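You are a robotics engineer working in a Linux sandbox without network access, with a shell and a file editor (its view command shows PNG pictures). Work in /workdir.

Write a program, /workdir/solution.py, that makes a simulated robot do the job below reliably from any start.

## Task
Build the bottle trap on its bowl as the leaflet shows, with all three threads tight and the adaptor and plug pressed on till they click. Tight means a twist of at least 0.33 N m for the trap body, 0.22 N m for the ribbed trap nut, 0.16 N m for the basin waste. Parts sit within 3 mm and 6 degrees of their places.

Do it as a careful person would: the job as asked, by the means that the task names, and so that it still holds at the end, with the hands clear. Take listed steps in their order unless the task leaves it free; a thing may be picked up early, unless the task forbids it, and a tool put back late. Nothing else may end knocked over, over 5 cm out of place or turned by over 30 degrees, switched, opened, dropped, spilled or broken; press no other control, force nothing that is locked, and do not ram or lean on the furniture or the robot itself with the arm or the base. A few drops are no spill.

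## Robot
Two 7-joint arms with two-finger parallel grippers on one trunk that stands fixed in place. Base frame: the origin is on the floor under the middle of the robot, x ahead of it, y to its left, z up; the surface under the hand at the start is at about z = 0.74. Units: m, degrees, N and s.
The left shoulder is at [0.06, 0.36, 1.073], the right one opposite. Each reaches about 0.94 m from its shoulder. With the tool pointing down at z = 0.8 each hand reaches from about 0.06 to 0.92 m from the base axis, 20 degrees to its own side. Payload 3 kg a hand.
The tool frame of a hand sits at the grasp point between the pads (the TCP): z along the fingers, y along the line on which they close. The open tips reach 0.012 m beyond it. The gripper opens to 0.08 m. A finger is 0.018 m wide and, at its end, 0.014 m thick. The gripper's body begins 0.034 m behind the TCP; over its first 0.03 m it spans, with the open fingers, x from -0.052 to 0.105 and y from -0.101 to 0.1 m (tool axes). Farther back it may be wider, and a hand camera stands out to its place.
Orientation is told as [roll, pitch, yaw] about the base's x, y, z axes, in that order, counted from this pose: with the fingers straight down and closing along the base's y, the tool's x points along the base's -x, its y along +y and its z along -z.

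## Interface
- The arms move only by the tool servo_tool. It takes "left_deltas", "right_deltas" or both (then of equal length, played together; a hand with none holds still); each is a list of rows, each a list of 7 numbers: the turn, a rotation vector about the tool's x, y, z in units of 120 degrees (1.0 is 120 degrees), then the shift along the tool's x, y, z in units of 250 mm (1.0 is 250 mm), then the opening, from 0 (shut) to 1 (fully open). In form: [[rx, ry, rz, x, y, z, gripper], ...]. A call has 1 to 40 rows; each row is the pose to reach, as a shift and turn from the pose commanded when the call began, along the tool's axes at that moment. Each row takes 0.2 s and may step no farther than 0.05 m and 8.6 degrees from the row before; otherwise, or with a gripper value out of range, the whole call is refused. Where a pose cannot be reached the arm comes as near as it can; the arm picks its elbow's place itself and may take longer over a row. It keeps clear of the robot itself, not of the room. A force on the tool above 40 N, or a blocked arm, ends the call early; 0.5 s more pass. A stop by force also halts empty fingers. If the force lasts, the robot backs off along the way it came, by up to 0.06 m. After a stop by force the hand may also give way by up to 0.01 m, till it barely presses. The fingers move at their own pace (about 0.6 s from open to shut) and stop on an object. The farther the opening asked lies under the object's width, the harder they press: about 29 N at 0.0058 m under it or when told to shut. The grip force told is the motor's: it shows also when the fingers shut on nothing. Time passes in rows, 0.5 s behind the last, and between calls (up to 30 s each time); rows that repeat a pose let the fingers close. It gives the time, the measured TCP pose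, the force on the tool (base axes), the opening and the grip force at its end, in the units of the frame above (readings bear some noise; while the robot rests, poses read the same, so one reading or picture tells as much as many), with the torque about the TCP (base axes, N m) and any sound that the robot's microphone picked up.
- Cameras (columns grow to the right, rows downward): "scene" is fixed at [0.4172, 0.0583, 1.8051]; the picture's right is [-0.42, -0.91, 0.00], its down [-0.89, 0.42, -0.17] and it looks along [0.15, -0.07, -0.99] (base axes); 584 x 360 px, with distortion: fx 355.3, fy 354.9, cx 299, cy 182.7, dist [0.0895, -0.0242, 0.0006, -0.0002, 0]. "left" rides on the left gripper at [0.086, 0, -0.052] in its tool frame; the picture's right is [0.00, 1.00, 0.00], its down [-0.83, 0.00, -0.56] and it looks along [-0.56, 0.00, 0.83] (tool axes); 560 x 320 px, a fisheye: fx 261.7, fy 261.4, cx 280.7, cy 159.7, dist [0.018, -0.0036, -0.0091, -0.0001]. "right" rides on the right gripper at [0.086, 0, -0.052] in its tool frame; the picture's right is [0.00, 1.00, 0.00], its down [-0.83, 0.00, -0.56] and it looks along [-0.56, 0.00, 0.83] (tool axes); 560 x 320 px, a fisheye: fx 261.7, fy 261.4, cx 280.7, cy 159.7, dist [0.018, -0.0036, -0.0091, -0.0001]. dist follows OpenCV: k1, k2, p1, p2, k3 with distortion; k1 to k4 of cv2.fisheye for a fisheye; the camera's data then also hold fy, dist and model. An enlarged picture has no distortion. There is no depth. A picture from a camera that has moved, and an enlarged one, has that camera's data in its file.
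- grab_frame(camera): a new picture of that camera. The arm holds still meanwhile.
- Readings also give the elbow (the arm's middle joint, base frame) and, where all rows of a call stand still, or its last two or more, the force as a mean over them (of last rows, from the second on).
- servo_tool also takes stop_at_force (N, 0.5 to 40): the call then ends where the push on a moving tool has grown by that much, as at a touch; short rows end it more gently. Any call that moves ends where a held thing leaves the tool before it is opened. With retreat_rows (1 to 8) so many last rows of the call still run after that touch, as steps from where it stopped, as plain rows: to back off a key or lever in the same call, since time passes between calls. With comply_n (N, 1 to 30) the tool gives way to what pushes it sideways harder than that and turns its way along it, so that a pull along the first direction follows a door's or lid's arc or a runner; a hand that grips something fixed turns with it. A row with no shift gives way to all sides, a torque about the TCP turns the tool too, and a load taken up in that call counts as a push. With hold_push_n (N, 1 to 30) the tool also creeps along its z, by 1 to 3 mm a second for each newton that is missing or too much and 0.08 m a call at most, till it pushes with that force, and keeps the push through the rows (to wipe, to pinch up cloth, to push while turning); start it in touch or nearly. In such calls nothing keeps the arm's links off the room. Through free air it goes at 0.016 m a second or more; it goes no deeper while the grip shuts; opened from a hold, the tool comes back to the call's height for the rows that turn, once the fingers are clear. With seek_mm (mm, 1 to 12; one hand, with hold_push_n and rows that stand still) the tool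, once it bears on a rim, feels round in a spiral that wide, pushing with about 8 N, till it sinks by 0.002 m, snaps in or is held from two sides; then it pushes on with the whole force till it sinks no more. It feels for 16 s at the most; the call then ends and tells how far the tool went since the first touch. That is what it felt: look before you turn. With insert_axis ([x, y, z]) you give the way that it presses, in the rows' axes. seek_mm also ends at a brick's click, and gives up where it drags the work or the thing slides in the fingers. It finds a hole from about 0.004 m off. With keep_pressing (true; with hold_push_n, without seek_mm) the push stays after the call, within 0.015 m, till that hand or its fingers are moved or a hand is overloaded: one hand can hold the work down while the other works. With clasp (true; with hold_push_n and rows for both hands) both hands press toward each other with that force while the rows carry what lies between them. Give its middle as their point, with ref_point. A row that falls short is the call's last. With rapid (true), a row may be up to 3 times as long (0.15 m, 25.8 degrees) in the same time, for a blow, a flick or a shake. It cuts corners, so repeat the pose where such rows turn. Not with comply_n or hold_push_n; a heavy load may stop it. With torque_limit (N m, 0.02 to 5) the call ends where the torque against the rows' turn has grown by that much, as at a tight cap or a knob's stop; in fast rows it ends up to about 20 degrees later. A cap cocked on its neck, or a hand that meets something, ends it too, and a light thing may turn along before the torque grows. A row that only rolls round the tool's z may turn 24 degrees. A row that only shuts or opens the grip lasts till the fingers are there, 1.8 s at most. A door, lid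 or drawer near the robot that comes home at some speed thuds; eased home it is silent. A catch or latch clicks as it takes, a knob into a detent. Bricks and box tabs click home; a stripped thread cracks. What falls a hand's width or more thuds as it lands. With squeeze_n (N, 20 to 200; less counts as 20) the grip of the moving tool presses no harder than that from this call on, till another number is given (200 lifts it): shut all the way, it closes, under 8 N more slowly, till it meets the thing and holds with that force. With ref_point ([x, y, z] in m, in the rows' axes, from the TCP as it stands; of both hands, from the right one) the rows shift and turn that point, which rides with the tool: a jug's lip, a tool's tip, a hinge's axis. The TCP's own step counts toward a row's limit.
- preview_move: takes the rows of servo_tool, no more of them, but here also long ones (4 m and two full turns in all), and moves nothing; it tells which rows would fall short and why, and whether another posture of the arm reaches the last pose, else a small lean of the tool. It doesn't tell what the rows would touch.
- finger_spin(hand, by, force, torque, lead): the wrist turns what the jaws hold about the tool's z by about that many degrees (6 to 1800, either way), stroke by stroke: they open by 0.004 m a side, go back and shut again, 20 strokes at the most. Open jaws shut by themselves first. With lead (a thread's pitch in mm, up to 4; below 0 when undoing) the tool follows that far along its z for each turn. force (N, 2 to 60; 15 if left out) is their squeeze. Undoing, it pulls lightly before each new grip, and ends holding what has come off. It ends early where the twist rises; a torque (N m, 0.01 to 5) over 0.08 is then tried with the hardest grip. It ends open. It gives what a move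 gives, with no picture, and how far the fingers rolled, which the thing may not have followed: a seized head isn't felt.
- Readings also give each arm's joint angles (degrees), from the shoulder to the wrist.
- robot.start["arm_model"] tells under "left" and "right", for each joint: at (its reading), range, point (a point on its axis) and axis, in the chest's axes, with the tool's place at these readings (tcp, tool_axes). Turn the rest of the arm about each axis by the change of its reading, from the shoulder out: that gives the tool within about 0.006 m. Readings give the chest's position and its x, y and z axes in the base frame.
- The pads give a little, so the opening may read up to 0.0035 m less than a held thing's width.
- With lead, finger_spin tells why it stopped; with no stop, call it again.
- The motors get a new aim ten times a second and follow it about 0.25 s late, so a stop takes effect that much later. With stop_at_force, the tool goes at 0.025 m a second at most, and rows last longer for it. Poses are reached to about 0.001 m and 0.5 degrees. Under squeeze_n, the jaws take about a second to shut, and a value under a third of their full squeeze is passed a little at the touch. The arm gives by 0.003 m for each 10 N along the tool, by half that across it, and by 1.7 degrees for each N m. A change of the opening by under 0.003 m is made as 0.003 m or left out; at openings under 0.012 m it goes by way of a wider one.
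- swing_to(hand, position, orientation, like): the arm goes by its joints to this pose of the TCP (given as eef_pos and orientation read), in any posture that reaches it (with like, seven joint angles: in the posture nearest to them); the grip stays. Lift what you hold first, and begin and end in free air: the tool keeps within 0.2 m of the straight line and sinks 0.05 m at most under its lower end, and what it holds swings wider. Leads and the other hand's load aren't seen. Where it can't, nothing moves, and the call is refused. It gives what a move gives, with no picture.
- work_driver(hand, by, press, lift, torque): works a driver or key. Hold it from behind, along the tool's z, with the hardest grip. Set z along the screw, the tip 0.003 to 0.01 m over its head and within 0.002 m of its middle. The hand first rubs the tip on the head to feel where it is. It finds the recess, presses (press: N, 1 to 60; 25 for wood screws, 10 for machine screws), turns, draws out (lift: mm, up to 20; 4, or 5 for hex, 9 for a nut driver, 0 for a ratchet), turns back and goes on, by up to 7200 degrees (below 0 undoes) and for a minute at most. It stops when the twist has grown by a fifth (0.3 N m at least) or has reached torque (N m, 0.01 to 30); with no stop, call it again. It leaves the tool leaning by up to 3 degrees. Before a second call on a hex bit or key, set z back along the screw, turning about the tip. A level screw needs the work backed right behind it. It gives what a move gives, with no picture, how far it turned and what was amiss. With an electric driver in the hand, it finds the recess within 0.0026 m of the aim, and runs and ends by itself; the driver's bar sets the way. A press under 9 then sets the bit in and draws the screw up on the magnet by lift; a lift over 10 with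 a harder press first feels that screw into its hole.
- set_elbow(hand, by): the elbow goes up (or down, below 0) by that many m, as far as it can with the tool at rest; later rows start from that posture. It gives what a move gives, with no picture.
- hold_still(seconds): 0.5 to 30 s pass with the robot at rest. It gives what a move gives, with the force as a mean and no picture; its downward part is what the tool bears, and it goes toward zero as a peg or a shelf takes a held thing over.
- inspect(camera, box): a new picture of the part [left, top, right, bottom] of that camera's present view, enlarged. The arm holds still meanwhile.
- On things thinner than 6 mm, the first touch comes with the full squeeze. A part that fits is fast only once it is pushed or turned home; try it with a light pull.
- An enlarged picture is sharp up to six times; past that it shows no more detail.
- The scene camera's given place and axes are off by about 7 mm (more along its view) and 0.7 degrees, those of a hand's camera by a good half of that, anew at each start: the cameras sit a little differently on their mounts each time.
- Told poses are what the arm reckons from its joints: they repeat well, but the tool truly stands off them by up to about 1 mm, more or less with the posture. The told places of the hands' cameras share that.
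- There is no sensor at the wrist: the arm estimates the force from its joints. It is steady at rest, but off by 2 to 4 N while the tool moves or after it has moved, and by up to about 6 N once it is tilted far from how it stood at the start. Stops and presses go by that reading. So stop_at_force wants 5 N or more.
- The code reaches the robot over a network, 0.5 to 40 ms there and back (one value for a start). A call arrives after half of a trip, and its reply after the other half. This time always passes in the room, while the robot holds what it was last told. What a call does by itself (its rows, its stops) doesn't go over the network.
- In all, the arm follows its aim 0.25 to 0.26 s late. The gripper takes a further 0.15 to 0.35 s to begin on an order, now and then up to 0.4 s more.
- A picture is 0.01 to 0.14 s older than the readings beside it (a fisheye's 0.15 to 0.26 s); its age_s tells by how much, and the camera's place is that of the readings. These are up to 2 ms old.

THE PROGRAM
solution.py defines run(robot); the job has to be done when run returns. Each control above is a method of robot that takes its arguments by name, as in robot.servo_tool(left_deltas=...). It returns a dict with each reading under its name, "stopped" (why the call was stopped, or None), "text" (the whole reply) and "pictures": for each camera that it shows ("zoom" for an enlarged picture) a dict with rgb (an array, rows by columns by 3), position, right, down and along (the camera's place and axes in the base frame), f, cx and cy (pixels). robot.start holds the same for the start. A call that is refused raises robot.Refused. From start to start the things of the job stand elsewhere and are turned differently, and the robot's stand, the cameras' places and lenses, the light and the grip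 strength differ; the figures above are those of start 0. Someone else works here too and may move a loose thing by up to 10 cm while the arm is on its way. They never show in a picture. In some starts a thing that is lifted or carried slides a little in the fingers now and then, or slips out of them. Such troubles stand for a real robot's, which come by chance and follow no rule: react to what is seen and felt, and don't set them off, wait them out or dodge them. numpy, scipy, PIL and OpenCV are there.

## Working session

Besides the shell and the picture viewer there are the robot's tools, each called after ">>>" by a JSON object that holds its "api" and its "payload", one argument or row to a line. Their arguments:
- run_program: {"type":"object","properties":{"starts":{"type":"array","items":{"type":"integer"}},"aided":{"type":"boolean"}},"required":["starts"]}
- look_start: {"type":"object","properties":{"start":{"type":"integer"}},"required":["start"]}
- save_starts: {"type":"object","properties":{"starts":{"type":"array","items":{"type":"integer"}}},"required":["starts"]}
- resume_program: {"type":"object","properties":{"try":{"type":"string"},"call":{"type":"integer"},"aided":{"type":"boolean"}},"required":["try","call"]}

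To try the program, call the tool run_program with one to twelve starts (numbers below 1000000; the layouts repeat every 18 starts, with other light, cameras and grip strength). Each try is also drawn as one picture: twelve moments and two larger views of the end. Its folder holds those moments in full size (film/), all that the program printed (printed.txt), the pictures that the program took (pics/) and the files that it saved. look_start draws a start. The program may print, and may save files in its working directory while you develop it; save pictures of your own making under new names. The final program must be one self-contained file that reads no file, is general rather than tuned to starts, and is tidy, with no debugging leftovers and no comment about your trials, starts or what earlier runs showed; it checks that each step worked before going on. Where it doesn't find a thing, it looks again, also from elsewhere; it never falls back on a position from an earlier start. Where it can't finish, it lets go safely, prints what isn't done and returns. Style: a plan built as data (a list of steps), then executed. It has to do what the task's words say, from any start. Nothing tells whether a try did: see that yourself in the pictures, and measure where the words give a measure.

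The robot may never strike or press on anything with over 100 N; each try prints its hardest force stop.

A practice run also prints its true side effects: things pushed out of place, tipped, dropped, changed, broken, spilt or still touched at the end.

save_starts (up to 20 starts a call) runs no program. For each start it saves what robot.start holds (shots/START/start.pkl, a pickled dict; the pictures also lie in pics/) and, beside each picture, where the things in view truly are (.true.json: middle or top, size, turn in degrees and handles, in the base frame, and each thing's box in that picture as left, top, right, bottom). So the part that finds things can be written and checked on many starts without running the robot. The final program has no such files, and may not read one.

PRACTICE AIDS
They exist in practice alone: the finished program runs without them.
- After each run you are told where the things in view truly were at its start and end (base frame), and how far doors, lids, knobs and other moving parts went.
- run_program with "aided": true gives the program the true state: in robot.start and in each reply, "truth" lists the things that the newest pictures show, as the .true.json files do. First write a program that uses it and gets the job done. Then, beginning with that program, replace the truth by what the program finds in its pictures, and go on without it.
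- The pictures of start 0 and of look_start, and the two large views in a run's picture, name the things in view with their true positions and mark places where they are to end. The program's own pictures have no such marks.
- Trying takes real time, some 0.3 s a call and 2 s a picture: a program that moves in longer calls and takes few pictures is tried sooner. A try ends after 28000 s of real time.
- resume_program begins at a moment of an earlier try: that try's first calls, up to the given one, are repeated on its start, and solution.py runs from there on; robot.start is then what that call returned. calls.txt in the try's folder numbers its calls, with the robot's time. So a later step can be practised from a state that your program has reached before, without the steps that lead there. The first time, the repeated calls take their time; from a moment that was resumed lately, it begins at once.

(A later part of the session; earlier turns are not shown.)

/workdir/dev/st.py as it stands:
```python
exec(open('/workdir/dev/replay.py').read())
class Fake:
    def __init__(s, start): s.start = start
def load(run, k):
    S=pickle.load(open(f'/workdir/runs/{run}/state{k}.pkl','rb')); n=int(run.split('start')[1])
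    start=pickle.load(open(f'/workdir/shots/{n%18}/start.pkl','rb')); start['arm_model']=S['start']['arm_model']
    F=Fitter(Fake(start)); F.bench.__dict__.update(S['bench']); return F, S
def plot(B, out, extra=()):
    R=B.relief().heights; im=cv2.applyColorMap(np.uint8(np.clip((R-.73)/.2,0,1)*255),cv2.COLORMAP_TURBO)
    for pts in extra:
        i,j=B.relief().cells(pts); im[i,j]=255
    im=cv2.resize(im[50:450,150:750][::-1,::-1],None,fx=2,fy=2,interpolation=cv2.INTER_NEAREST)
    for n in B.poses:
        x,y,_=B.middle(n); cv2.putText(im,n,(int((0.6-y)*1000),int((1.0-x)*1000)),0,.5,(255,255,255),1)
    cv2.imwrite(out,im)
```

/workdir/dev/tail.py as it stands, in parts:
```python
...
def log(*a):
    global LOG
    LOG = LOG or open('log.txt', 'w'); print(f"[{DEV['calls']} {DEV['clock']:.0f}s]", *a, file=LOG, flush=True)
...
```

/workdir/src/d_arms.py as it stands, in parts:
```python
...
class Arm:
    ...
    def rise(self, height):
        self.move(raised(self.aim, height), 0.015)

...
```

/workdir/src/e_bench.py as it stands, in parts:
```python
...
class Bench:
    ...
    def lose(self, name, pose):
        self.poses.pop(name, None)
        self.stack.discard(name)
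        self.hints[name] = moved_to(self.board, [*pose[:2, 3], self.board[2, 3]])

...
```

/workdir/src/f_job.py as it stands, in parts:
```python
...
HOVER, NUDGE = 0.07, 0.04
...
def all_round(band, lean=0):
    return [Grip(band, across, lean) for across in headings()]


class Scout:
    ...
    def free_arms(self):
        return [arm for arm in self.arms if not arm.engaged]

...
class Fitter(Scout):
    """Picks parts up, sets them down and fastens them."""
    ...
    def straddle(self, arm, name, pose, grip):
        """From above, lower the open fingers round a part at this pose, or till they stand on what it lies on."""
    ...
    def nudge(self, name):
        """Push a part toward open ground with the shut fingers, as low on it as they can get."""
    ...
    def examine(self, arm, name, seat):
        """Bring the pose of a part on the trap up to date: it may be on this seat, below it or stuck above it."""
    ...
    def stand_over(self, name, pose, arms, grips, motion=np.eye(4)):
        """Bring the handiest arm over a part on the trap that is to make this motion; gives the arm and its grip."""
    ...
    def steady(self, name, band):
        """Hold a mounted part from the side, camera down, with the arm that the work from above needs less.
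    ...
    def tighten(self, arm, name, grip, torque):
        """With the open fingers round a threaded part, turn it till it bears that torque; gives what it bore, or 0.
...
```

```bash
cd /workdir
python3 - <<'E'
import json
patch='''
bench.lose('plug', bench.poses['plug'])
fitter.steady('adaptor', (21, 9))
pose = bench.poses['waste']
arm, grip = fitter.stand_over('waste', pose, fitter.free_arms(), all_round((29.1, 45)))
fitter.examine(arm, 'waste', pose)
fitter.straddle(arm, 'waste', bench.poses['waste'], grip)
log('BORNE', fitter.tighten(arm, 'waste', grip, 0.85))
arm.rise(HOVER)
fitter.examine(arm, 'waste', pose)
'''
json.dump({"mishaps":6,"keep":1,"resume":{"903":{"state":"047_start323/state16.pkl","patch":patch,"stop":"put the plug onto the basin waste"}}},open('dev/cfg.json','w'))
E
```

```text
(no output)
```

>>> {"api": "resume_program", "payload": {
  "try": "047_start323",
  "call": 326,
  "aided": true
}}

```text
start 323: the program ran to its end; ended at 977 s after 49 calls; force stops 0; side effects: bt socket is still touched; picture: runs/049_start323/film.png
truly, at the start (base frame, m): bowl seal middle [0.423, 0.3, 0.763], turned -90.0 degrees; dip tube middle [0.584, -0.022, 0.776], turned 43.0 degrees; inlet pipe middle [0.52, 0.235, 0.796], turned 47.0 degrees; cone seal middle [0.423, -0.1, 0.763], turned -90.0 degrees; slip ring middle [0.593, 0.2, 0.763], turned -90.0 degrees; trap body middle [0.487, -0.221, 0.778], turned 49.0 degrees; ribbed trap nut middle [0.352, 0.078, 0.762], turned -37.0 degrees; waste adaptor middle [0.365, -0.215, 0.77], turned -170.0 degrees; basin waste middle [0.613, 0.289, 0.776], turned -172.0 degrees; click plug middle [0.557, 0.416, 0.769], turned -36.0 degrees; trap bowl middle [0.533, 0.05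, 0.778], turned -90.0 degrees; bottle trap board middle [0.498, 0.05, 0.759], turned -90.0 degrees; bottle trap leaflet middle [0.789, 0.153, 0.873], turned -92.0 degrees
truly, at the end (base frame, m): bowl seal middle [0.533, 0.05, 0.794], turned -90.0 degrees; inlet pipe middle [0.533, 0.05, 0.864], turned 44.0 degrees; trap body middle [0.533, 0.036, 0.834], turned -89.0 degrees; ribbed trap nut middle [0.533, 0.05, 0.873], turned 128.0 degrees; waste adaptor middle [0.533, 0.051, 0.908], turned -174.0 degrees; basin waste middle [0.534, 0.051, 0.936], turned 172.0 degrees; click plug middle [0.553, 0.426, 0.767], turned -16.0 degrees; trap bowl middle [0.533, 0.05, 0.778], turned -90.0 degrees; bottle trap board middle [0.498, 0.05, 0.759], turned -90.0 degrees; bottle trap leaflet middle [0.789, 0.153, 0.873], turned -92.0 degrees; setting grid middle [0.457, 0.05, 0.559], turned -90.0 degrees; mosaic border board middle [0.457, 0.05, 0.55], turned -90.0 degrees; white and blue tile middle [0.345, 0.25, 0.557], turned 180.0 degrees; cream and green tile middle [0.345, -0.15, 0.557], turned 180.0 degrees
stopped early
```

```bash
cd /workdir; grep -o 'g[0-9]* F[^]]*\] Tz[^ ]*.*\|BORNE.*\|_waste share.*' runs/049_start323/log.txt | sed 's/F\[[^]]*\] //; s/ q7 [^ ]*//' | tr '\n' ';' | cut -c1-1800; echo '{"mishaps":16,"keep":1,"resume":{}}' > dev/cfg.json
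```

```text
g0 Tz0.02 ;g0 Tz0.38 ;g0 Tz0.49 ;g0 Tz0.49 ;g0 Tz0.55 ;g0 Tz0.45 ;g37 Tz0.51 ;g0 Tz-0.08 ;g0 Tz-0.16 ;_waste share 0.80 moved [ 0.4 -0.3  1.2] err [ 0.3 -0.3  0.7] tilt 1/1 true [534.  51. 936.] yaw 175.0 ft [0.911, 0.961];g0 Tz0.13 ;g0 Tz0.10 ;g37 Tz0.11 ;g37 Tz0.03 ;g36 Tz-0.39 ;g37 Tz-0.56 ;g37 Tz-0.79 ;g37 Tz-0.81 ;g37 Tz-0.78 ;g37 Tz-0.75 ;g37 Tz-0.78 ;g36 Tz-0.79 ;g37 Tz-0.79 ;g37 Tz-0.80 ;g37 Tz-0.57 ;g37 Tz-0.58 ;g37 Tz-0.50 ;g37 Tz-0.61 ;g37 Tz-0.55 ;g37 Tz-0.51 ;g37 Tz-0.45 ;g37 Tz-0.42 ;g37 Tz-0.32 ;g37 Tz-0.45 ;g37 Tz-0.26 ;g37 Tz-0.25 ;g37 Tz-0.26 ;g37 Tz-0.07 ;g37 Tz-0.04 ;g37 Tz-0.03 ;g37 Tz-0.12 ;g36 Tz-0.19 ;g36 Tz-0.43 ;g37 Tz-0.61 ;g0 Tz-0.03 ;BORNE 0;g0 Tz-0.04 ;g0 Tz0.06 ;_waste share 0.79 moved [0.3 0.3 1.4] err [0.  0.3 0.9] tilt 1/1 true [534.  51. 936.] yaw 172.0 ft [0.911, 0.961];
```

>>> {"api": "run_program", "payload": {
  "starts": [324,325,326,327,328,329,330,331,332,333,334,335],
  "aided": true
}}

```text
start 324: the program ran to its end; ended at 1064 s after 414 calls; force stops 0; side effects: none; picture: runs/050_start324/film.png
truly, at the start (base frame, m): bowl seal middle [0.573, 0.25, 0.763], turned -90.0 degrees; dip tube middle [0.592, -0.042, 0.776], turned -77.0 degrees; inlet pipe middle [0.672, 0.113, 0.796], turned -77.0 degrees; cone seal middle [0.573, -0.15, 0.763], turned -90.0 degrees; slip ring middle [0.743, 0.15, 0.763], turned -90.0 degrees; trap body middle [0.637, -0.354, 0.778], turned -26.0 degrees; ribbed trap nut middle [0.769, -0.125, 0.762], turned -84.0 degrees; waste adaptor middle [0.654, -0.247, 0.77], turned 133.0 degrees; basin waste middle [0.753, 0.272, 0.776], turned -96.0 degrees; click plug middle [0.551, 0.383, 0.769], turned 106.0 degrees; trap bowl middle [0.683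, 0.0, 0.778], turned -90.0 degrees; bottle trap board middle [0.648, 0.0, 0.759], turned -90.0 degrees
truly, at the end (base frame, m): bowl seal middle [0.683, 0.0, 0.794], turned -76.0 degrees; dip tube middle [0.683, 0.0, 0.796], turned -76.0 degrees; inlet pipe middle [0.683, 0.0, 0.864], turned -79.0 degrees; cone seal middle [0.683, 0.0, 0.874], turned -87.0 degrees; slip ring middle [0.683, 0.0, 0.878], turned -95.0 degrees; trap body middle [0.683, -0.014, 0.833], turned -90.0 degrees; ribbed trap nut middle [0.683, 0.0, 0.873], turned 80.0 degrees; waste adaptor middle [0.683, 0.0, 0.908], turned 133.0 degrees; basin waste middle [0.683, 0.0, 0.936], turned -96.0 degrees; click plug middle [0.683, 0.0, 0.953], turned 106.0 degrees
truly, parts that move: bench leaf turns from 0 (shut) to 90 (open) degrees: -0 at the start, -0 to -0 on the way, -0 at the end
The trap body is tight at 0.46 N m.
While trying to put the cone seal onto the inlet pipe: the cone seal does not sit right.
While trying to put the cone seal onto the inlet pipe: the cone seal does not sit right.
The trap nut is tight at 0.48 N m.
The basin waste is tight at 0.82 N m.
The bottle trap is built.

start 325: the program ran to its end; ended at 978 s after 357 calls; force stops 0; side effects: none; picture: runs/050_start325/film.png
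truly, at the start (base frame, m): bowl seal middle [0.523, 0.2, 0.763], turned -90.0 degrees; dip tube middle [0.492, -0.069, 0.776], turned -79.0 degrees; inlet pipe middle [0.572, 0.093, 0.796], turned -134.0 degrees; cone seal middle [0.523, -0.2, 0.763], turned -90.0 degrees; slip ring middle [0.693, 0.1, 0.763], turned -90.0 degrees; trap body middle [0.704, -0.328, 0.778], turned 29.0 degrees; ribbed trap nut middle [0.6, -0.152, 0.762], turned -174.0 degrees; waste adaptor middle [0.453, -0.276, 0.77], turned 93.0 degrees; basin waste middle [0.653, 0.178, 0.776], turned 174.0 degrees; click plug middle [0.563, 0.393, 0.757], turned -34.0 degrees; trap bowl middle [0.633, -0.05, 0.778], turned -90.0 degrees; bottle trap board middle [0.598, -0.05, 0.759], turned -90.0 degrees; bottle trap leaflet middle [0.881, -0.017, 0.873], turned -91.0 degrees
truly, at the end (base frame, m): bowl seal middle [0.634, -0.05, 0.794], turned -75.0 degrees; dip tube middle [0.633, -0.05, 0.796], turned -86.0 degrees; inlet pipe middle [0.634, -0.05, 0.864], turned -131.0 degrees; cone seal middle [0.633, -0.05, 0.874], turned -91.0 degrees; slip ring middle [0.633, -0.05, 0.878], turned -97.0 degrees; trap body middle [0.634, -0.064, 0.833], turned -88.0 degrees; ribbed trap nut middle [0.633, -0.05, 0.873], turned -11.0 degrees; waste adaptor middle [0.634, -0.05, 0.908], turned 84.0 degrees; basin waste middle [0.634, -0.05, 0.936], turned 178.0 degrees; click plug middle [0.634, -0.05, 0.953], turned -34.0 degrees
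truly, parts that move: bench leaf turns from 0 (shut) to 90 (open) degrees: -0 at the start, -0 to -0 on the way, -0 at the end
The trap body is tight at 0.54 N m.
The trap nut is tight at 0.40 N m.
The basin waste is tight at 0.29 N m.
The bottle trap is built.

start 326: the program ran to its end; ended at 1081 s after 383 calls; force stops 0; side effects: none; picture: runs/050_start326/film.png
truly, at the start (base frame, m): bowl seal middle [0.473, 0.2, 0.763], turned -90.0 degrees; dip tube middle [0.462, -0.021, 0.776], turned -166.0 degrees; inlet pipe middle [0.517, 0.087, 0.796], turned 90.0 degrees; cone seal middle [0.473, -0.2, 0.763], turned -90.0 degrees; slip ring middle [0.643, 0.1, 0.763], turned -90.0 degrees; trap body middle [0.661, -0.301, 0.778], turned 67.0 degrees; ribbed trap nut middle [0.671, -0.035, 0.762], turned 147.0 degrees; waste adaptor middle [0.484, -0.385, 0.77], turned 130.0 degrees; basin waste middle [0.595, 0.188, 0.776], turned -179.0 degrees; click plug middle [0.646, 0.264, 0.769], turned -3.0 degrees; trap bowl middle [0.583, -0.05, 0.778], turned -90.0 degrees; bottle trap board middle [0.548, -0.05, 0.759], turned -90.0 degrees; bottle trap leaflet middle [0.852, 0.039, 0.873], turned -91.0 degrees
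truly, at the end (base frame, m): bowl seal middle [0.583, -0.05, 0.794], turned -95.0 degrees; dip tube middle [0.583, -0.05, 0.796], turned -165.0 degrees; inlet pipe middle [0.583, -0.05, 0.864], turned 94.0 degrees; cone seal middle [0.583, -0.05, 0.874], turned -97.0 degrees; slip ring middle [0.583, -0.05, 0.878], turned -96.0 degrees; trap body middle [0.583, -0.064, 0.833], turned -91.0 degrees; ribbed trap nut middle [0.583, -0.05, 0.873], turned -49.0 degrees; waste adaptor middle [0.583, -0.05, 0.908], turned 131.0 degrees; basin waste middle [0.583, -0.05, 0.936], turned -178.0 degrees; click plug middle [0.583, -0.05, 0.953], turned -3.0 degrees
The trap body is tight at 0.64 N m.
The trap nut is tight at 0.42 N m.
The basin waste is tight at 0.37 N m.
The bottle trap is built.

start 327: the program ran to its end; ended at 1128 s after 399 calls; force stops 0; side effects: none; picture: runs/050_start327/film.png
truly, at the start (base frame, m): bowl seal middle [0.423, 0.25, 0.763], turned -90.0 degrees; dip tube middle [0.742, 0.227, 0.764], turned 178.0 degrees; inlet pipe middle [0.473, -0.024, 0.796], turned 98.0 degrees; cone seal middle [0.423, -0.15, 0.763], turned -90.0 degrees; slip ring middle [0.593, 0.15, 0.763], turned -90.0 degrees; trap body middle [0.365, -0.301, 0.777], turned -22.0 degrees; ribbed trap nut middle [0.439, 0.072, 0.762], turned 99.0 degrees; waste adaptor middle [0.618, -0.257, 0.77], turned 87.0 degrees; basin waste middle [0.595, 0.363, 0.776], turned 53.0 degrees; click plug middle [0.424, 0.377, 0.769], turned -117.0 degrees; trap bowl middle [0.533, 0.0, 0.778], turned -90.0 degrees; bottle trap board middle [0.498, 0.0, 0.759], turned -90.0 degrees
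truly, at the end (base frame, m): bowl seal middle [0.533, 0.0, 0.794], turned -75.0 degrees; dip tube middle [0.534, 0.0, 0.796], turned -48.0 degrees; inlet pipe middle [0.534, 0.0, 0.864], turned 104.0 degrees; cone seal middle [0.534, 0.0, 0.874], turned -88.0 degrees; slip ring middle [0.534, 0.0, 0.878], turned -91.0 degrees; trap body middle [0.534, -0.014, 0.833], turned -90.0 degrees; ribbed trap nut middle [0.534, 0.0, 0.873], turned -95.0 degrees; waste adaptor middle [0.534, 0.0, 0.908], turned 87.0 degrees; basin waste middle [0.534, 0.0, 0.936], turned 53.0 degrees; click plug middle [0.534, 0.0, 0.953], turned -102.0 degrees
truly, parts that move: bench leaf turns from 0 (shut) to 90 (open) degrees: -0 at the start, -0 to -0 on the way, -0 at the end
The trap body is tight at 0.55 N m.
The trap nut is tight at 0.46 N m.
The basin waste is tight at 0.44 N m.
The bottle trap is built.

start 328: the program ran to its end; ended at 1508 s after 420 calls; force stops 0; side effects: none; picture: runs/050_start328/film.png
truly, at the start (base frame, m): bowl seal middle [0.423, 0.2, 0.763], turned -90.0 degrees; dip tube middle [0.385, -0.021, 0.776], turned -88.0 degrees; inlet pipe middle [0.498, 0.043, 0.796], turned 136.0 degrees; cone seal middle [0.423, -0.2, 0.763], turned -90.0 degrees; slip ring middle [0.593, 0.1, 0.763], turned -90.0 degrees; trap body middle [0.558, -0.349, 0.778], turned 77.0 degrees; ribbed trap nut middle [0.658, -0.097, 0.758], turned 126.0 degrees; waste adaptor middle [0.391, -0.373, 0.77], turned 61.0 degrees; basin waste middle [0.515, 0.179, 0.776], turned -105.0 degrees; click plug middle [0.551, 0.312, 0.769], turned 38.0 degrees; trap bowl middle [0.533, -0.05, 0.778], turned -90.0 degrees; bottle trap board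 middle [0.498, -0.05, 0.759], turned -90.0 degrees; bottle trap leaflet middle [0.8, -0.05, 0.873], turned -90.0 degrees
truly, at the end (base frame, m): bowl seal middle [0.533, -0.049, 0.794], turned -96.0 degrees; dip tube middle [0.532, -0.05, 0.796], turned -62.0 degrees; inlet pipe middle [0.498, 0.043, 0.796], turned 136.0 degrees; cone seal middle [0.423, -0.2, 0.763], turned -90.0 degrees; slip ring middle [0.593, 0.1, 0.763], turned -90.0 degrees; trap body middle [0.675, -0.089, 0.768], turned 69.0 degrees; ribbed trap nut middle [0.493, -0.216, 0.762], turned -67.0 degrees; waste adaptor middle [0.391, -0.373, 0.77], turned 61.0 degrees; basin waste middle [0.515, 0.179, 0.776], turned -105.0 degrees; click plug middle [0.551, 0.312, 0.769], turned 38.0 degrees
truly, parts that move: bench leaf turns from 0 (shut) to 90 (open) degrees: -0 at the start, -0 to -0 on the way, -0 at the end
While trying to put the dip tube onto the bowl: the fingers missed the dip tube.
While trying to put the trap body onto the dip tube: the trap body slipped out of the fingers.
While trying to put the trap body onto the dip tube: the trap body slipped out of the fingers.
While trying to put the trap body onto the dip tube: the trap body is not in sight.
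While trying to put the trap body onto the dip tube: the trap body is not in sight.
While trying to put the trap body onto the dip tube: the trap body is not in sight.
While trying to put the trap body onto the dip tube: the trap body is not in sight.
While trying to put the trap body onto the dip tube: the trap body is not in sight.
While trying to put the trap body onto the dip tube: the trap body is not in sight.
Not done: put the trap body onto the dip tube.
Not done: screw the trap body tight.
Not done: put the inlet pipe onto the trap body.
Not done: make sure that the inlet pipe is the right way up.
Not done: put the cone seal onto the inlet pipe.
Not done: put the slip ring onto the inlet pipe.
Not done: put the trap nut onto the inlet pipe.
Not done: screw the trap nut tight.
Not done: put the adaptor onto the inlet pipe.
Not done: press the adaptor on till it clicks.
Not done: put the basin waste onto the adaptor.
Not done: screw the basin waste tight.
Not done: put the plug onto the basin waste.
Not done: press the plug on till it clicks.

start 329: the program ran to its end; ended at 980 s after 359 calls; force stops 0; side effects: none; picture: runs/050_start329/film.png
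truly, at the start (base frame, m): bowl seal middle [0.573, 0.2, 0.763], turned -90.0 degrees; dip tube middle [0.52, -0.131, 0.776], turned -25.0 degrees; inlet pipe middle [0.682, 0.079, 0.796], turned -37.0 degrees; cone seal middle [0.573, -0.2, 0.763], turned -90.0 degrees; slip ring middle [0.743, 0.1, 0.763], turned -90.0 degrees; trap body middle [0.602, -0.393, 0.778], turned -29.0 degrees; ribbed trap nut middle [0.762, -0.112, 0.762], turned 65.0 degrees; waste adaptor middle [0.604, -0.295, 0.77], turned -170.0 degrees; basin waste middle [0.54, 0.319, 0.776], turned 9.0 degrees; click plug middle [0.779, 0.217, 0.769], turned 149.0 degrees; trap bowl middle [0.683, -0.05, 0.778], turned -90.0 degrees; bottle trap board middle [0.648, -0.05, 0.759], turned -90.0 degrees; bottle trap leaflet middle [0.925, -0.069, 0.873], turned -92.0 degrees
truly, at the end (base frame, m): bowl seal middle [0.683, -0.05, 0.794], turned -96.0 degrees; dip tube middle [0.683, -0.05, 0.796], turned -25.0 degrees; inlet pipe middle [0.684, -0.05, 0.864], turned -37.0 degrees; cone seal middle [0.684, -0.05, 0.874], turned -88.0 degrees; slip ring middle [0.684, -0.05, 0.878], turned -95.0 degrees; trap body middle [0.684, -0.064, 0.833], turned -89.0 degrees; ribbed trap nut middle [0.684, -0.05, 0.873], turned -86.0 degrees; waste adaptor middle [0.684, -0.05, 0.908], turned -169.0 degrees; basin waste middle [0.684, -0.05, 0.936], turned 10.0 degrees; click plug middle [0.684, -0.05, 0.953], turned 164.0 degrees
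truly, parts that move: bench leaf turns from 0 (shut) to 90 (open) degrees: -0 at the start, -0 to -0 on the way, -0 at the end
The trap body is tight at 0.49 N m.
The trap nut is tight at 0.48 N m.
The basin waste is tight at 0.31 N m.
The bottle trap is built.

start 330: the program ran to its end; ended at 1693 s after 457 calls; force stops 0; side effects: bt body on the floor; picture: runs/050_start330/film.png
truly, at the start (base frame, m): bowl seal middle [0.473, 0.25, 0.763], turned -90.0 degrees; dip tube middle [0.652, 0.213, 0.776], turned 88.0 degrees; inlet pipe middle [0.524, 0.034, 0.796], turned -159.0 degrees; cone seal middle [0.473, -0.15, 0.763], turned -90.0 degrees; slip ring middle [0.643, 0.15, 0.763], turned -90.0 degrees; trap body middle [0.63, -0.32, 0.778], turned -26.0 degrees; ribbed trap nut middle [0.62, -0.195, 0.762], turned -16.0 degrees; waste adaptor middle [0.416, -0.225, 0.77], turned -115.0 degrees; basin waste middle [0.581, 0.402, 0.776], turned -110.0 degrees; click plug middle [0.486, 0.386, 0.769], turned -160.0 degrees; trap bowl middle [0.583, 0.0, 0.778], turned -90.0 degrees; bottle trap board middle [0.548, 0.0, 0.759], turned -90.0 degrees; bottle trap leaflet middle [0.83, -0.006, 0.873], turned -86.0 degrees
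truly, at the end (base frame, m): bowl seal middle [0.583, 0.0, 0.794], turned -93.0 degrees; dip tube middle [0.583, 0.0, 0.796], turned 88.0 degrees; inlet pipe middle [0.448, 0.09, 0.796], turned -158.0 degrees; cone seal middle [0.473, -0.15, 0.763], turned -90.0 degrees; slip ring middle [0.643, 0.15, 0.763], turned -90.0 degrees; trap body middle [1.954, 0.001, 0.026], turned -69.0 degrees; ribbed trap nut middle [0.62, -0.195, 0.762], turned -16.0 degrees; waste adaptor middle [0.416, -0.225, 0.77], turned -115.0 degrees; basin waste middle [0.581, 0.402, 0.776], turned -110.0 degrees; click plug middle [0.486, 0.386, 0.769], turned -160.0 degrees
truly, parts that move: bench leaf turns from 0 (shut) to 90 (open) degrees: -0 at the start, -0 to -0 on the way, -0 at the end
While trying to put the trap body onto the dip tube: the trap body slipped out of the fingers.
While trying to put the trap body onto the dip tube: the trap body is not where it seemed to be.
While trying to put the trap body onto the dip tube: the trap body is not in sight.
While trying to put the trap body onto the dip tube: the trap body is not in sight.
While trying to put the trap body onto the dip tube: the trap body is not in sight.
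While trying to put the trap body onto the dip tube: the trap body is not in sight.
While trying to put the trap body onto the dip tube: the trap body is not in sight.
While trying to put the trap body onto the dip tube: the trap body is not in sight.
Not done: put the trap body onto the dip tube.
Not done: screw the trap body tight.
Not done: put the inlet pipe onto the trap body.
Not done: make sure that the inlet pipe is the right way up.
Not done: put the cone seal onto the inlet pipe.
Not done: put the slip ring onto the inlet pipe.
Not done: put the trap nut onto the inlet pipe.
Not done: screw the trap nut tight.
Not done: put the adaptor onto the inlet pipe.
Not done: press the adaptor on till it clicks.
Not done: put the basin waste onto the adaptor.
Not done: screw the basin waste tight.
Not done: put the plug onto the basin waste.
Not done: press the plug on till it clicks.

start 331: the program ran to its end; ended at 1032 s after 394 calls; force stops 0; side effects: none; picture: runs/050_start331/film.png
truly, at the start (base frame, m): bowl seal middle [0.623, 0.25, 0.763], turned -90.0 degrees; dip tube middle [0.817, -0.084, 0.776], turned -39.0 degrees; inlet pipe middle [0.696, 0.076, 0.796], turned -14.0 degrees; cone seal middle [0.623, -0.15, 0.763], turned -90.0 degrees; slip ring middle [0.793, 0.15, 0.763], turned -90.0 degrees; trap body middle [0.762, -0.33, 0.778], turned -99.0 degrees; ribbed trap nut middle [0.544, 0.046, 0.76], turned 178.0 degrees; waste adaptor middle [0.689, -0.287, 0.77], turned -180.0 degrees; basin waste middle [0.696, 0.287, 0.776], turned 175.0 degrees; click plug middle [0.618, 0.382, 0.769], turned -54.0 degrees; bottle trap board middle [0.698, 0.0, 0.759], turned -90.0 degrees; trap bowl middle [0.733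, 0.0, 0.778], turned -90.0 degrees
truly, at the end (base frame, m): bowl seal middle [0.733, 0.0, 0.794], turned -97.0 degrees; dip tube middle [0.733, 0.0, 0.796], turned -39.0 degrees; inlet pipe middle [0.733, 0.0, 0.864], turned -14.0 degrees; cone seal middle [0.733, 0.0, 0.874], turned -97.0 degrees; slip ring middle [0.733, 0.0, 0.878], turned -95.0 degrees; trap body middle [0.733, -0.014, 0.833], turned -91.0 degrees; ribbed trap nut middle [0.733, 0.0, 0.873], turned 176.0 degrees; waste adaptor middle [0.733, 0.0, 0.908], turned -180.0 degrees; basin waste middle [0.733, 0.0, 0.936], turned -176.0 degrees; click plug middle [0.733, 0.0, 0.953], turned 21.0 degrees
The trap body is tight at 0.57 N m.
The trap nut is tight at 0.52 N m.
The basin waste is tight at 0.24 N m.
The bottle trap is built.

start 332: the program ran to its end; ended at 974 s after 379 calls; force stops 0; side effects: none; picture: runs/050_start332/film.png
truly, at the start (base frame, m): bowl seal middle [0.623, 0.1, 0.763], turned -90.0 degrees; dip tube middle [0.584, -0.015, 0.776], turned 165.0 degrees; inlet pipe middle [0.667, 0.003, 0.796], turned 98.0 degrees; cone seal middle [0.623, -0.3, 0.763], turned -90.0 degrees; slip ring middle [0.793, 0.0, 0.763], turned -90.0 degrees; trap body middle [0.691, -0.474, 0.778], turned -52.0 degrees; ribbed trap nut middle [0.66, -0.19, 0.762], turned 145.0 degrees; waste adaptor middle [0.57, -0.478, 0.77], turned 73.0 degrees; basin waste middle [0.574, 0.183, 0.776], turned 80.0 degrees; click plug middle [0.788, 0.157, 0.769], turned 17.0 degrees; trap bowl middle [0.733, -0.15, 0.778], turned -90.0 degrees; bottle trap board middle [0.698, -0.15, 0.759], turned -90.0 degrees
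truly, at the end (base frame, m): bowl seal middle [0.733, -0.15, 0.794], turned -92.0 degrees; dip tube middle [0.733, -0.15, 0.796], turned 160.0 degrees; inlet pipe middle [0.733, -0.15, 0.864], turned 100.0 degrees; cone seal middle [0.733, -0.15, 0.874], turned -86.0 degrees; trap body middle [0.732, -0.164, 0.833], turned -92.0 degrees; ribbed trap nut middle [0.733, -0.15, 0.873], turned -54.0 degrees; waste adaptor middle [0.734, -0.15, 0.908], turned 73.0 degrees; basin waste middle [0.734, -0.15, 0.936], turned 80.0 degrees; click plug middle [0.734, -0.15, 0.953], turned 47.0 degrees
The trap body is tight at 0.59 N m.
The trap nut is tight at 0.49 N m.
The basin waste is tight at 0.39 N m.
The bottle trap is built.

start 333: the program ran to its end; ended at 1072 s after 363 calls; force stops 0; side effects: none; picture: runs/050_start333/film.png
truly, at the start (base frame, m): bowl seal middle [0.473, 0.2, 0.763], turned -90.0 degrees; dip tube middle [0.441, -0.13, 0.776], turned 39.0 degrees; inlet pipe middle [0.561, 0.079, 0.796], turned -26.0 degrees; cone seal middle [0.473, -0.2, 0.763], turned -90.0 degrees; slip ring middle [0.643, 0.1, 0.763], turned -90.0 degrees; trap body middle [0.601, -0.372, 0.778], turned -133.0 degrees; ribbed trap nut middle [0.432, 0.08, 0.762], turned -131.0 degrees; waste adaptor middle [0.471, -0.397, 0.77], turned 93.0 degrees; basin waste middle [0.641, 0.24, 0.776], turned 12.0 degrees; click plug middle [0.417, 0.279, 0.769], turned -169.0 degrees; trap bowl middle [0.583, -0.05, 0.778], turned -90.0 degrees; bottle trap board middle [0.548, -0.05, 0.759], turned -90.0 degrees; bottle trap leaflet middle [0.825, 0.057, 0.873], turned -87.0 degrees
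truly, at the end (base frame, m): bowl seal middle [0.583, -0.05, 0.794], turned -95.0 degrees; dip tube middle [0.583, -0.05, 0.796], turned 41.0 degrees; inlet pipe middle [0.583, -0.05, 0.864], turned -26.0 degrees; cone seal middle [0.583, -0.05, 0.874], turned -90.0 degrees; slip ring middle [0.583, -0.05, 0.878], turned -90.0 degrees; trap body middle [0.583, -0.064, 0.833], turned -92.0 degrees; ribbed trap nut middle [0.583, -0.05, 0.873], turned 38.0 degrees; waste adaptor middle [0.583, -0.05, 0.908], turned 93.0 degrees; basin waste middle [0.583, -0.05, 0.936], turned 11.0 degrees; click plug middle [0.583, -0.05, 0.953], turned -169.0 degrees
truly, parts that move: bench leaf turns from 0 (shut) to 90 (open) degrees: -0 at the start, -0 to -0 on the way, -0 at the end
The trap body is tight at 0.65 N m.
The trap nut is tight at 0.32 N m.
The basin waste is tight at 0.28 N m.
The bottle trap is built.

start 334: the program ran to its end; ended at 1131 s after 398 calls; force stops 0; side effects: none; picture: runs/050_start334/film.png
truly, at the start (base frame, m): bowl seal middle [0.523, 0.15, 0.763], turned -90.0 degrees; dip tube middle [0.488, -0.14, 0.776], turned -39.0 degrees; inlet pipe middle [0.578, -0.016, 0.796], turned 78.0 degrees; cone seal middle [0.523, -0.25, 0.763], turned -90.0 degrees; slip ring middle [0.693, 0.05, 0.763], turned -90.0 degrees; trap body middle [0.59, -0.389, 0.778], turned -79.0 degrees; ribbed trap nut middle [0.454, -0.247, 0.762], turned 149.0 degrees; waste adaptor middle [0.466, -0.359, 0.77], turned 46.0 degrees; basin waste middle [0.691, 0.132, 0.776], turned 63.0 degrees; click plug middle [0.695, 0.28, 0.769], turned 67.0 degrees; trap bowl middle [0.633, -0.1, 0.778], turned -90.0 degrees; bottle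 trap board middle [0.598, -0.1, 0.759], turned -90.0 degrees
truly, at the end (base frame, m): bowl seal middle [0.633, -0.1, 0.794], turned -91.0 degrees; dip tube middle [0.633, -0.1, 0.796], turned -34.0 degrees; inlet pipe middle [0.633, -0.101, 0.864], turned 72.0 degrees; cone seal middle [0.633, -0.1, 0.874], turned -86.0 degrees; slip ring middle [0.633, -0.1, 0.878], turned -107.0 degrees; trap body middle [0.633, -0.114, 0.833], turned -90.0 degrees; ribbed trap nut middle [0.633, -0.1, 0.873], turned -44.0 degrees; waste adaptor middle [0.633, -0.101, 0.908], turned 47.0 degrees; basin waste middle [0.633, -0.101, 0.936], turned 25.0 degrees; click plug middle [0.633, -0.101, 0.953], turned 138.0 degrees
The trap body is tight at 0.55 N m.
The trap nut is tight at 0.38 N m.
While trying to put the basin waste onto the adaptor: the fingers met something on their way to the basin waste.
The basin waste is tight at 0.32 N m.
While trying to put the plug onto the basin waste: the plug slipped out of the fingers.
The bottle trap is built.

start 335: the program ran to its end; ended at 1016 s after 382 calls; force stops 1, the hardest at 40 N; side effects: none; picture: runs/050_start335/film.png
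truly, at the start (base frame, m): bowl seal middle [0.573, 0.15, 0.763], turned -90.0 degrees; dip tube middle [0.527, -0.138, 0.776], turned 48.0 degrees; inlet pipe middle [0.648, 0.005, 0.796], turned 7.0 degrees; cone seal middle [0.573, -0.25, 0.763], turned -90.0 degrees; slip ring middle [0.743, 0.05, 0.763], turned -90.0 degrees; trap body middle [0.57, -0.422, 0.778], turned -126.0 degrees; ribbed trap nut middle [0.795, -0.068, 0.762], turned -166.0 degrees; waste adaptor middle [0.702, -0.417, 0.77], turned 112.0 degrees; basin waste middle [0.745, 0.188, 0.776], turned 62.0 degrees; click plug middle [0.724, 0.285, 0.769], turned 59.0 degrees; trap bowl middle [0.683, -0.1, 0.778], turned -90.0 degrees; bottle trap board middle [0.648, -0.1, 0.759], turned -90.0 degrees; bottle trap leaflet middle [0.95, -0.093, 0.873], turned -90.0 degrees
truly, at the end (base frame, m): bowl seal middle [0.683, -0.1, 0.794], turned -59.0 degrees; dip tube middle [0.684, -0.1, 0.796], turned 44.0 degrees; inlet pipe middle [0.684, -0.1, 0.864], turned 8.0 degrees; cone seal middle [0.684, -0.1, 0.874], turned -91.0 degrees; slip ring middle [0.683, -0.1, 0.878], turned -94.0 degrees; trap body middle [0.684, -0.114, 0.833], turned -89.0 degrees; ribbed trap nut middle [0.683, -0.1, 0.873], turned 3.0 degrees; waste adaptor middle [0.684, -0.1, 0.908], turned 111.0 degrees; basin waste middle [0.684, -0.1, 0.936], turned 1.0 degrees; click plug middle [0.684, -0.1, 0.953], turned 120.0 degrees
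While trying to put the bowl seal onto the bowl: the fingers missed the bowl seal.
The trap body is tight at 0.63 N m.
The trap nut is tight at 0.38 N m.
The basin waste is tight at 0.49 N m.
The bottle trap is built.
```

```bash
cd /workdir; f(){ awk '/=== 4 /{on=1} on' runs/$1/log.txt | sed 's/ Tz[^ ]* q7 [^ ]*//; s/; the commanded.*//; s/ ft \[.*//; s/np.float64//g; s/ F\[[^]]*\]//' | cut -c1-190; }; f 050_start328 | head -52; echo ...; f 050_start328 | grep hunt | tail -6
```

```text
[119 298s] === 4 put the trap body onto the dip tube (try 0) real 538s cpu 51s
[119 298s] choose body seat   ('right', -30, 0, [0.26, 0.97, 0.0])
[120 304s]   . l servo26 [ 361.3  560.2 1151.2] [ 0.2  0.2 29.7] w46.0 g0 
[121 309s]   . r servo20 [ 588.8 -371.7  849.7] [ -0.6  61.3 -13.4] w12.1 g0 
[122 311s]   . r servo2 [ 589.  -372.   850.5] [ -0.6  60.9 -13.4] w58.1 g0 
[123 311s] ov042_body share 0.78 moved [ 0.2 -0.2  0.5] err [-0.8 -0.5 -0.4] tilt 92/92 true [ 558. -349.  778.] yaw 77.0
[124 312s]   . r servo2 [ 588.7 -371.4  826.3] [  0.5  61.3 -13. ] w58.1 g0 
[125 317s]   . r servo19 [ 588.9 -371.4  781. ] [  0.5  61.3 -13. ] w58.1 g0 
[126 318s]   . r servo3 [ 589.  -371.4  781.2] [  0.6  61.3 -12.9] w39.4 g33 
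[127 320s]   . r servo4 [ 588.8 -370.9  811. ] [  0.6  61.3 -12.9] w39.4 g33 
[128 321s]   . r servo25 [ 586.3 -358.1  891.2] [ -5.8  56.4 -16.5] w0.0 g26 stopped in row 4 (right hand): the held thing left the tool
[128 321s] MISHAP the trap body slipped out of the fingers
[128 321s] === 4 put the trap body onto the dip tube (try 1) real 564s cpu 53s
[129 325s]   . r servo16 [ 468.2 -308.1  996.4] [ -0.1   0.  -38.2] w0.0 g25 
[131 329s]   . r servo18 [ 470.8 -383.3  996.2] [ 0.   0.  41.8] w0.0 g26 
[132 329s] hunt body x48 0.40 5s err [ 2.  -0.7 -0.8] tilt 94/91 true [ 674. -303.  769.] yaw 153.0
[133 337s]   . r servo12 [ 677.1 -333.6  881.8] [ 0.   0.  64.4] w0.0 g26 
[134 337s] ov043_body share 0.70 moved [-2.7  0.7 -1.8] err [-0.3 -0.5 -0.2] tilt 92/91 true [ 674. -303.  769.] yaw 153.0
[134 337s] choose body seat   ('right', -45, 0, [0.87, -0.5, 0.0])
[135 347s]   . r servo40 [ 670.5 -341.2  839.7] [   0.    46.6 -117.4] w0.0 g26 
[136 347s]   . r servo1 [ 670.4 -341.   839. ] [   0.    46.5 -117.4] w0.0 g26 
[137 349s]   . r servo2 [ 670.4 -341.   839.1] [   0.    46.5 -117.4] w57.7 g0 
[138 349s] ov044_body share 0.77 moved [-0.3  0.1 -0.3] err [-0.8 -0.3 -0.4] tilt 91/91 true [ 674. -303.  769.] yaw 153.0
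[139 350s]   . r servo2 [ 669.6 -340.7  814.2] [   0.    46.5 -117.8] w57.7 g0 
[140 355s]   . r servo19 [ 669.5 -340.8  769. ] [   0.    46.5 -117.8] w57.7 g0 
[141 357s]   . r servo3 [ 669.5 -340.8  768.9] [   0.    46.5 -117.8] w39.0 g32 
[142 358s]   . r servo3 [ 669.6 -340.9  799.4] [   0.1   46.5 -117.8] w39.0 g33 
[143 363s]   . r servo40 [ 632.5 -262.4  913.4] [ 46.1  21.1 -15.9] w21.5 g0 heard: thud | stopped in row 24 (right hand): the held thing left the tool
[143 363s] MISHAP the trap body slipped out of the fingers
[143 363s] === 4 put the trap body onto the dip tube (try 2) real 620s cpu 60s
[144 366s]   . r servo13 [ 531.9 -185.3  996.3] [  0.   -0.1 -24. ] w0.0 g26 
[146 371s]   . r servo19 [ 552.7 -257.8  996.7] [-0.1  0.  55.9] w0.0 g26 
[147 371s] hunt body x48 0.00 3s err [-3.  -2.3  7. ] tilt 94/110 true [675. -89. 768.] yaw 69.0
[147 371s] hunt body x192 0.21 13s err [ 31.3 -81.4  14.5] tilt 156/110 true [675. -89. 768.] yaw 69.0
[148 390s]   . r servo16 [ 360.1 -559.8 1150.1] [  0.    0.1 -30.1] w0.0 g26 
[149 393s]   . l servo14 [ 390.   525.6 1104.3] [  0.2   0.  -30.2] w46.0 g0 
[151 396s]   . l servo9 [ 426.1  362.7 1104.4] [ -0.1   0.  -56.7] w46.0 g0 
[153 399s]   . l servo10 [ 464.6  168.9 1104.3] [  0.   -0.1 -80.2] w46.0 g0 
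[155 406s]   . l servo31 [ 359.   560.3 1149.6] [-0.3 -0.1 30.1] w46.0 g0 
[156 410s]   . r servo18 [ 377.7 -123.2 1104.7] [ -0.2  -0.1 -19.8] w0.0 g26 
[158 412s]   . r servo10 [ 404.1 -290.  1105. ] [ -0.1   0.  -46.2] w0.0 g26 
[160 415s]   . r servo9 [ 445.1 -465.4 1104.5] [  0.    0.  -71.8] w0.0 g26 
[161 415s] hunt body x48 0.00 7s err [-2.6 -0.5  2.3] tilt 94/110 true [675. -89. 768.] yaw 69.0
[161 415s] hunt body x192 0.00 34s err [-299.4 -289.    -0.3] tilt 24/110 true [675. -89. 768.] yaw 69.0
[162 448s]   . r servo13 [ 359.9 -559.4 1150.3] [ -0.1   0.  -30.1] w0.0 g25 
[163 450s]   . l servo8 [ 377.5  441.3 1104.4] [ 0.5  0.1 14.4] w46.0 g0 
[165 453s]   . l servo8 [ 375.3  292.5 1103.5] [  0.1   0.4 -12.2] w46.0 g0 
[167 455s]   . l servo9 [ 392.3  123.3 1102.4] [  0.3   0.2 -35.4] w46.0 g0 
[169 459s]   . l servo18 [ 360.8  560.9 1149.7] [-0.1  0.3 29.8] w46.0 g0 
[170 463s]   . r servo15 [ 381.1 -208.1 1104.3] [ 0.3  0.  25.2] w0.0 g26 
[172 466s]   . r servo9 [ 370.1 -368.1 1104.6] [-0.2  0.1 -1.7] w0.0 g26 
[174 468s]   . r servo9 [ 380.4 -521.6 1104.6] [  0.2  -0.1 -26.8] w0.0 g25 
...
[391 1360s] hunt body x48 0.00 8s err [-1.5 -0.2  1. ] tilt 95/110 true [675. -89. 768.] yaw 69.0
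[391 1360s] hunt body x192 0.00 28s err [-299.  -282.1    6.7] tilt 19/110 true [675. -89. 768.] yaw 69.0
[405 1418s] hunt body x48 0.00 7s err [  23.5 -521.1   24.8] tilt 93/110 true [675. -89. 768.] yaw 69.0
[405 1418s] hunt body x192 0.00 24s err [-299.6 -281.3    2.6] tilt 19/110 true [675. -89. 768.] yaw 69.0
[419 1475s] hunt body x48 0.15 7s err [-2.5 -1.2  2.1] tilt 96/110 true [675. -89. 768.] yaw 69.0
[419 1475s] hunt body x192 0.15 24s err [-2.5 -1.2  2.1] tilt 96/110 true [675. -89. 768.] yaw 69.0
```

```bash
cd /workdir && f(){ awk '/=== 4 /{on=1} on' runs/$1/log.txt | sed 's/ Tz[^ ]* q7 [^ ]*//; s/; the commanded.*//; s/ ft \[.*//; s/np.float64//g; s/ F\[[^]]*\]//' | cut -c1-190; }; f 050_start330 | head -75
```

```text
[109 241s] === 4 put the trap body onto the dip tube (try 0) real 430s cpu 39s
[109 241s] choose body seat   None
[109 241s] choose body    ('right', -45, 0, [0.87, -0.5, 0.0])
[110 247s]   . l servo25 [ 361.2  561.3 1149.5] [ 0.1 -0.2 29.7] w46.2 g0 
[111 252s]   . r servo22 [ 602.9 -345.2  849.7] [   0.3   46.5 -115.5] w11.9 g0 
[112 254s]   . r servo2 [ 602.8 -345.3  849.8] [   0.3   46.5 -115.5] w58.1 g0 
[113 254s] ov043_body share 0.83 moved [0.4 0.4 0.4] err [ 0.3  0.7 -1. ] tilt 92/92 true [ 630. -320.  778.] yaw -26.0
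[114 255s]   . r servo2 [ 601.8 -344.   826.4] [   0.3   46.6 -116. ] w58.1 g0 
[115 260s]   . r servo19 [ 602.9 -344.8  781.4] [   0.1   47.  -116.2] w58.1 g0 
[116 262s]   . r servo3 [ 602.8 -344.7  781.3] [   0.    47.  -116.2] w39.3 g31 
[117 263s]   . r servo4 [ 602.6 -344.6  810.7] [   0.    47.  -116.2] w39.3 g31 
[118 265s]   . r servo40 [ 601.8 -344.6  885.9] [   4.3   47.5 -108.7] w1.7 g0 stopped in row 4 (right hand): the held thing left the tool
[118 265s] MISHAP the trap body slipped out of the fingers
[118 265s] === 4 put the trap body onto the dip tube (try 1) real 458s cpu 41s
[119 269s]   . r servo17 [ 579.  -245.6  996.7] [ -0.1  -0.2 -32. ] w0.0 g24 
[121 274s]   . r servo19 [ 589.3 -320.8  996.7] [-0.1 -0.1 48.2] w0.0 g25 
[122 274s] hunt body x48 0.48 5s err [ 0.7  0.9 -1.8] tilt 91/91 true [ 800. -317.  766.] yaw -124.0
[123 281s]   . r servo11 [ 783.  -306.7  880. ] [ 0.1 -0.1  4.2] w0.0 g24 
[124 281s] ov044_body share 0.82 moved [-0.5 -0.6  1.3] err [ 0.2  0.3 -0.4] tilt 91/91 true [ 800. -317.  766.] yaw -124.0
[124 281s] choose body seat   None
[124 281s] choose body    None
[124 281s] choose body  flip  None
[124 281s] choose body seat  tight None
[124 281s] choose body   tight None
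[124 281s] choose body  flip tight None
[124 281s] choose body    None
[124 281s] choose body  flip  None
[125 288s]   . r servo18 [ 739.5 -305.6  836.5] [-0.1  0.2 90. ] w0.0 g24 
[126 293s]   . r servo27 [ 739.4 -305.9  766.4] [-0.1  0.2 89.9] w0.0 g24 
[127 298s]   . r servo22 [ 793.2 -305.   766. ] [-0.1  0.2 90. ] w0.0 g24 
[128 300s]   . r servo6 [ 793.2 -305.2  836.4] [-0.1  0.2 89.9] w0.0 g24 
[129 306s]   . r servo25 [ 793.2 -290.7  996.4] [ -0.2   0.  -37.6] w0.0 g24 
[131 310s]   . r servo18 [ 796.  -365.7  996.3] [ 0.1  0.2 42.4] w0.0 g24 
[132 310s] hunt body x48 0.60 3s err [-0.3  0.5 -1.7] tilt 91/92 true [ 831. -328.  766.] yaw -152.0
[133 315s]   . r servo8 [ 830.9 -344.5  879.8] [ 0.1 -0.2 62.8] w0.0 g24 
[134 315s] ov045_body share 0.73 moved [-0.2 -1.2  1.2] err [-0.2 -0.5 -0.9] tilt 92/92 true [ 831. -328.  766.] yaw -152.0
[134 315s] choose body seat   None
[134 315s] choose body    None
[134 315s] choose body  flip  None
[134 315s] choose body seat  tight None
[134 315s] choose body   tight None
[134 315s] choose body  flip tight None
[134 315s] choose body    None
[134 315s] choose body  flip  None
[135 319s]   . r servo7 [ 805.4 -387.5  823.9] [ 0.1 -0.1 60.2] w0.0 g24 
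[136 325s]   . r servo28 [ 805.8 -387.4  754. ] [ 0.1 -0.1 60.2] w0.0 g24 
[137 330s]   . r servo19 [ 828.7 -347.1  753.8] [ 0.1 -0.1 60.2] w0.0 g25 
[138 331s]   . r servo6 [ 828.3 -347.2  824.4] [ 0.1 -0.1 60.2] w0.0 g24 
[139 336s]   . r servo22 [ 816.2 -318.1  996.3] [  0.1  -0.2 -39.6] w0.0 g24 
[141 341s]   . r servo18 [ 816.  -393.3  996.5] [-0.1  0.2 40.4] w0.0 g24 
[142 341s] hunt body x48 0.63 3s err [-0.6  0.5 -2.1] tilt 91/92 true [ 855. -298.  766.] yaw -161.0
[143 346s]   . r servo8 [ 856.3 -316.7  879.4] [-0.1 -0.1 64.6] w0.0 g24 
[144 346s] ov046_body share 0.75 moved [ 0.3 -0.7  1. ] err [-0.3 -0.2 -1. ] tilt 91/92 true [ 855. -298.  766.] yaw -161.0
[144 346s] choose body seat   None
[144 346s] choose body    None
[144 346s] choose body  flip  None
[144 346s] choose body seat  tight None
[144 346s] choose body   tight None
[144 346s] choose body  flip tight None
[144 346s] choose body    None
[144 346s] choose body  flip  None
[145 351s]   . r servo10 [ 785.6 -293.5  833.6] [ 0.   0.1 90.1] w0.0 g24 
[146 357s]   . r servo28 [ 785.8 -294.   763.9] [ 0.   0.1 90.1] w0.0 g24 
[147 362s]   . r servo22 [ 839.1 -293.8  763.7] [ 0.1  0.1 90.1] w0.0 g25 
[148 363s]   . r servo6 [ 839.5 -293.8  834.1] [ 0.   0.1 90.1] w0.0 g24 
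[149 369s]   . r servo28 [ 834.4 -293.4  996.2] [ -0.1  -0.2 -37.8] w0.0 g25 
[151 374s]   . r servo18 [ 837.3 -368.8  996. ] [ 0.1  0.  42.2] w0.0 g25 
[152 374s] hunt body x48 0.60 3s err [-0.2  0.9 -2. ] tilt 92/92 true [ 897. -296.  766.] yaw -151.0
[153 379s]   . r servo10 [ 868.9 -314.9  872.9] [-12.8  -7.3  65.6] w0.0 g24 
[154 379s] ov047_body share 0.75 moved [ 0.8 -1.6  0.8] err [ 0.7 -0.6 -0.9] tilt 92/92 true [ 897. -296.  766.] yaw -151.0
[154 379s] choose body seat   None
[154 379s] choose body    None
[154 379s] choose body  flip  None
[154 379s] choose body seat  tight None
[154 379s] choose body   tight None
```

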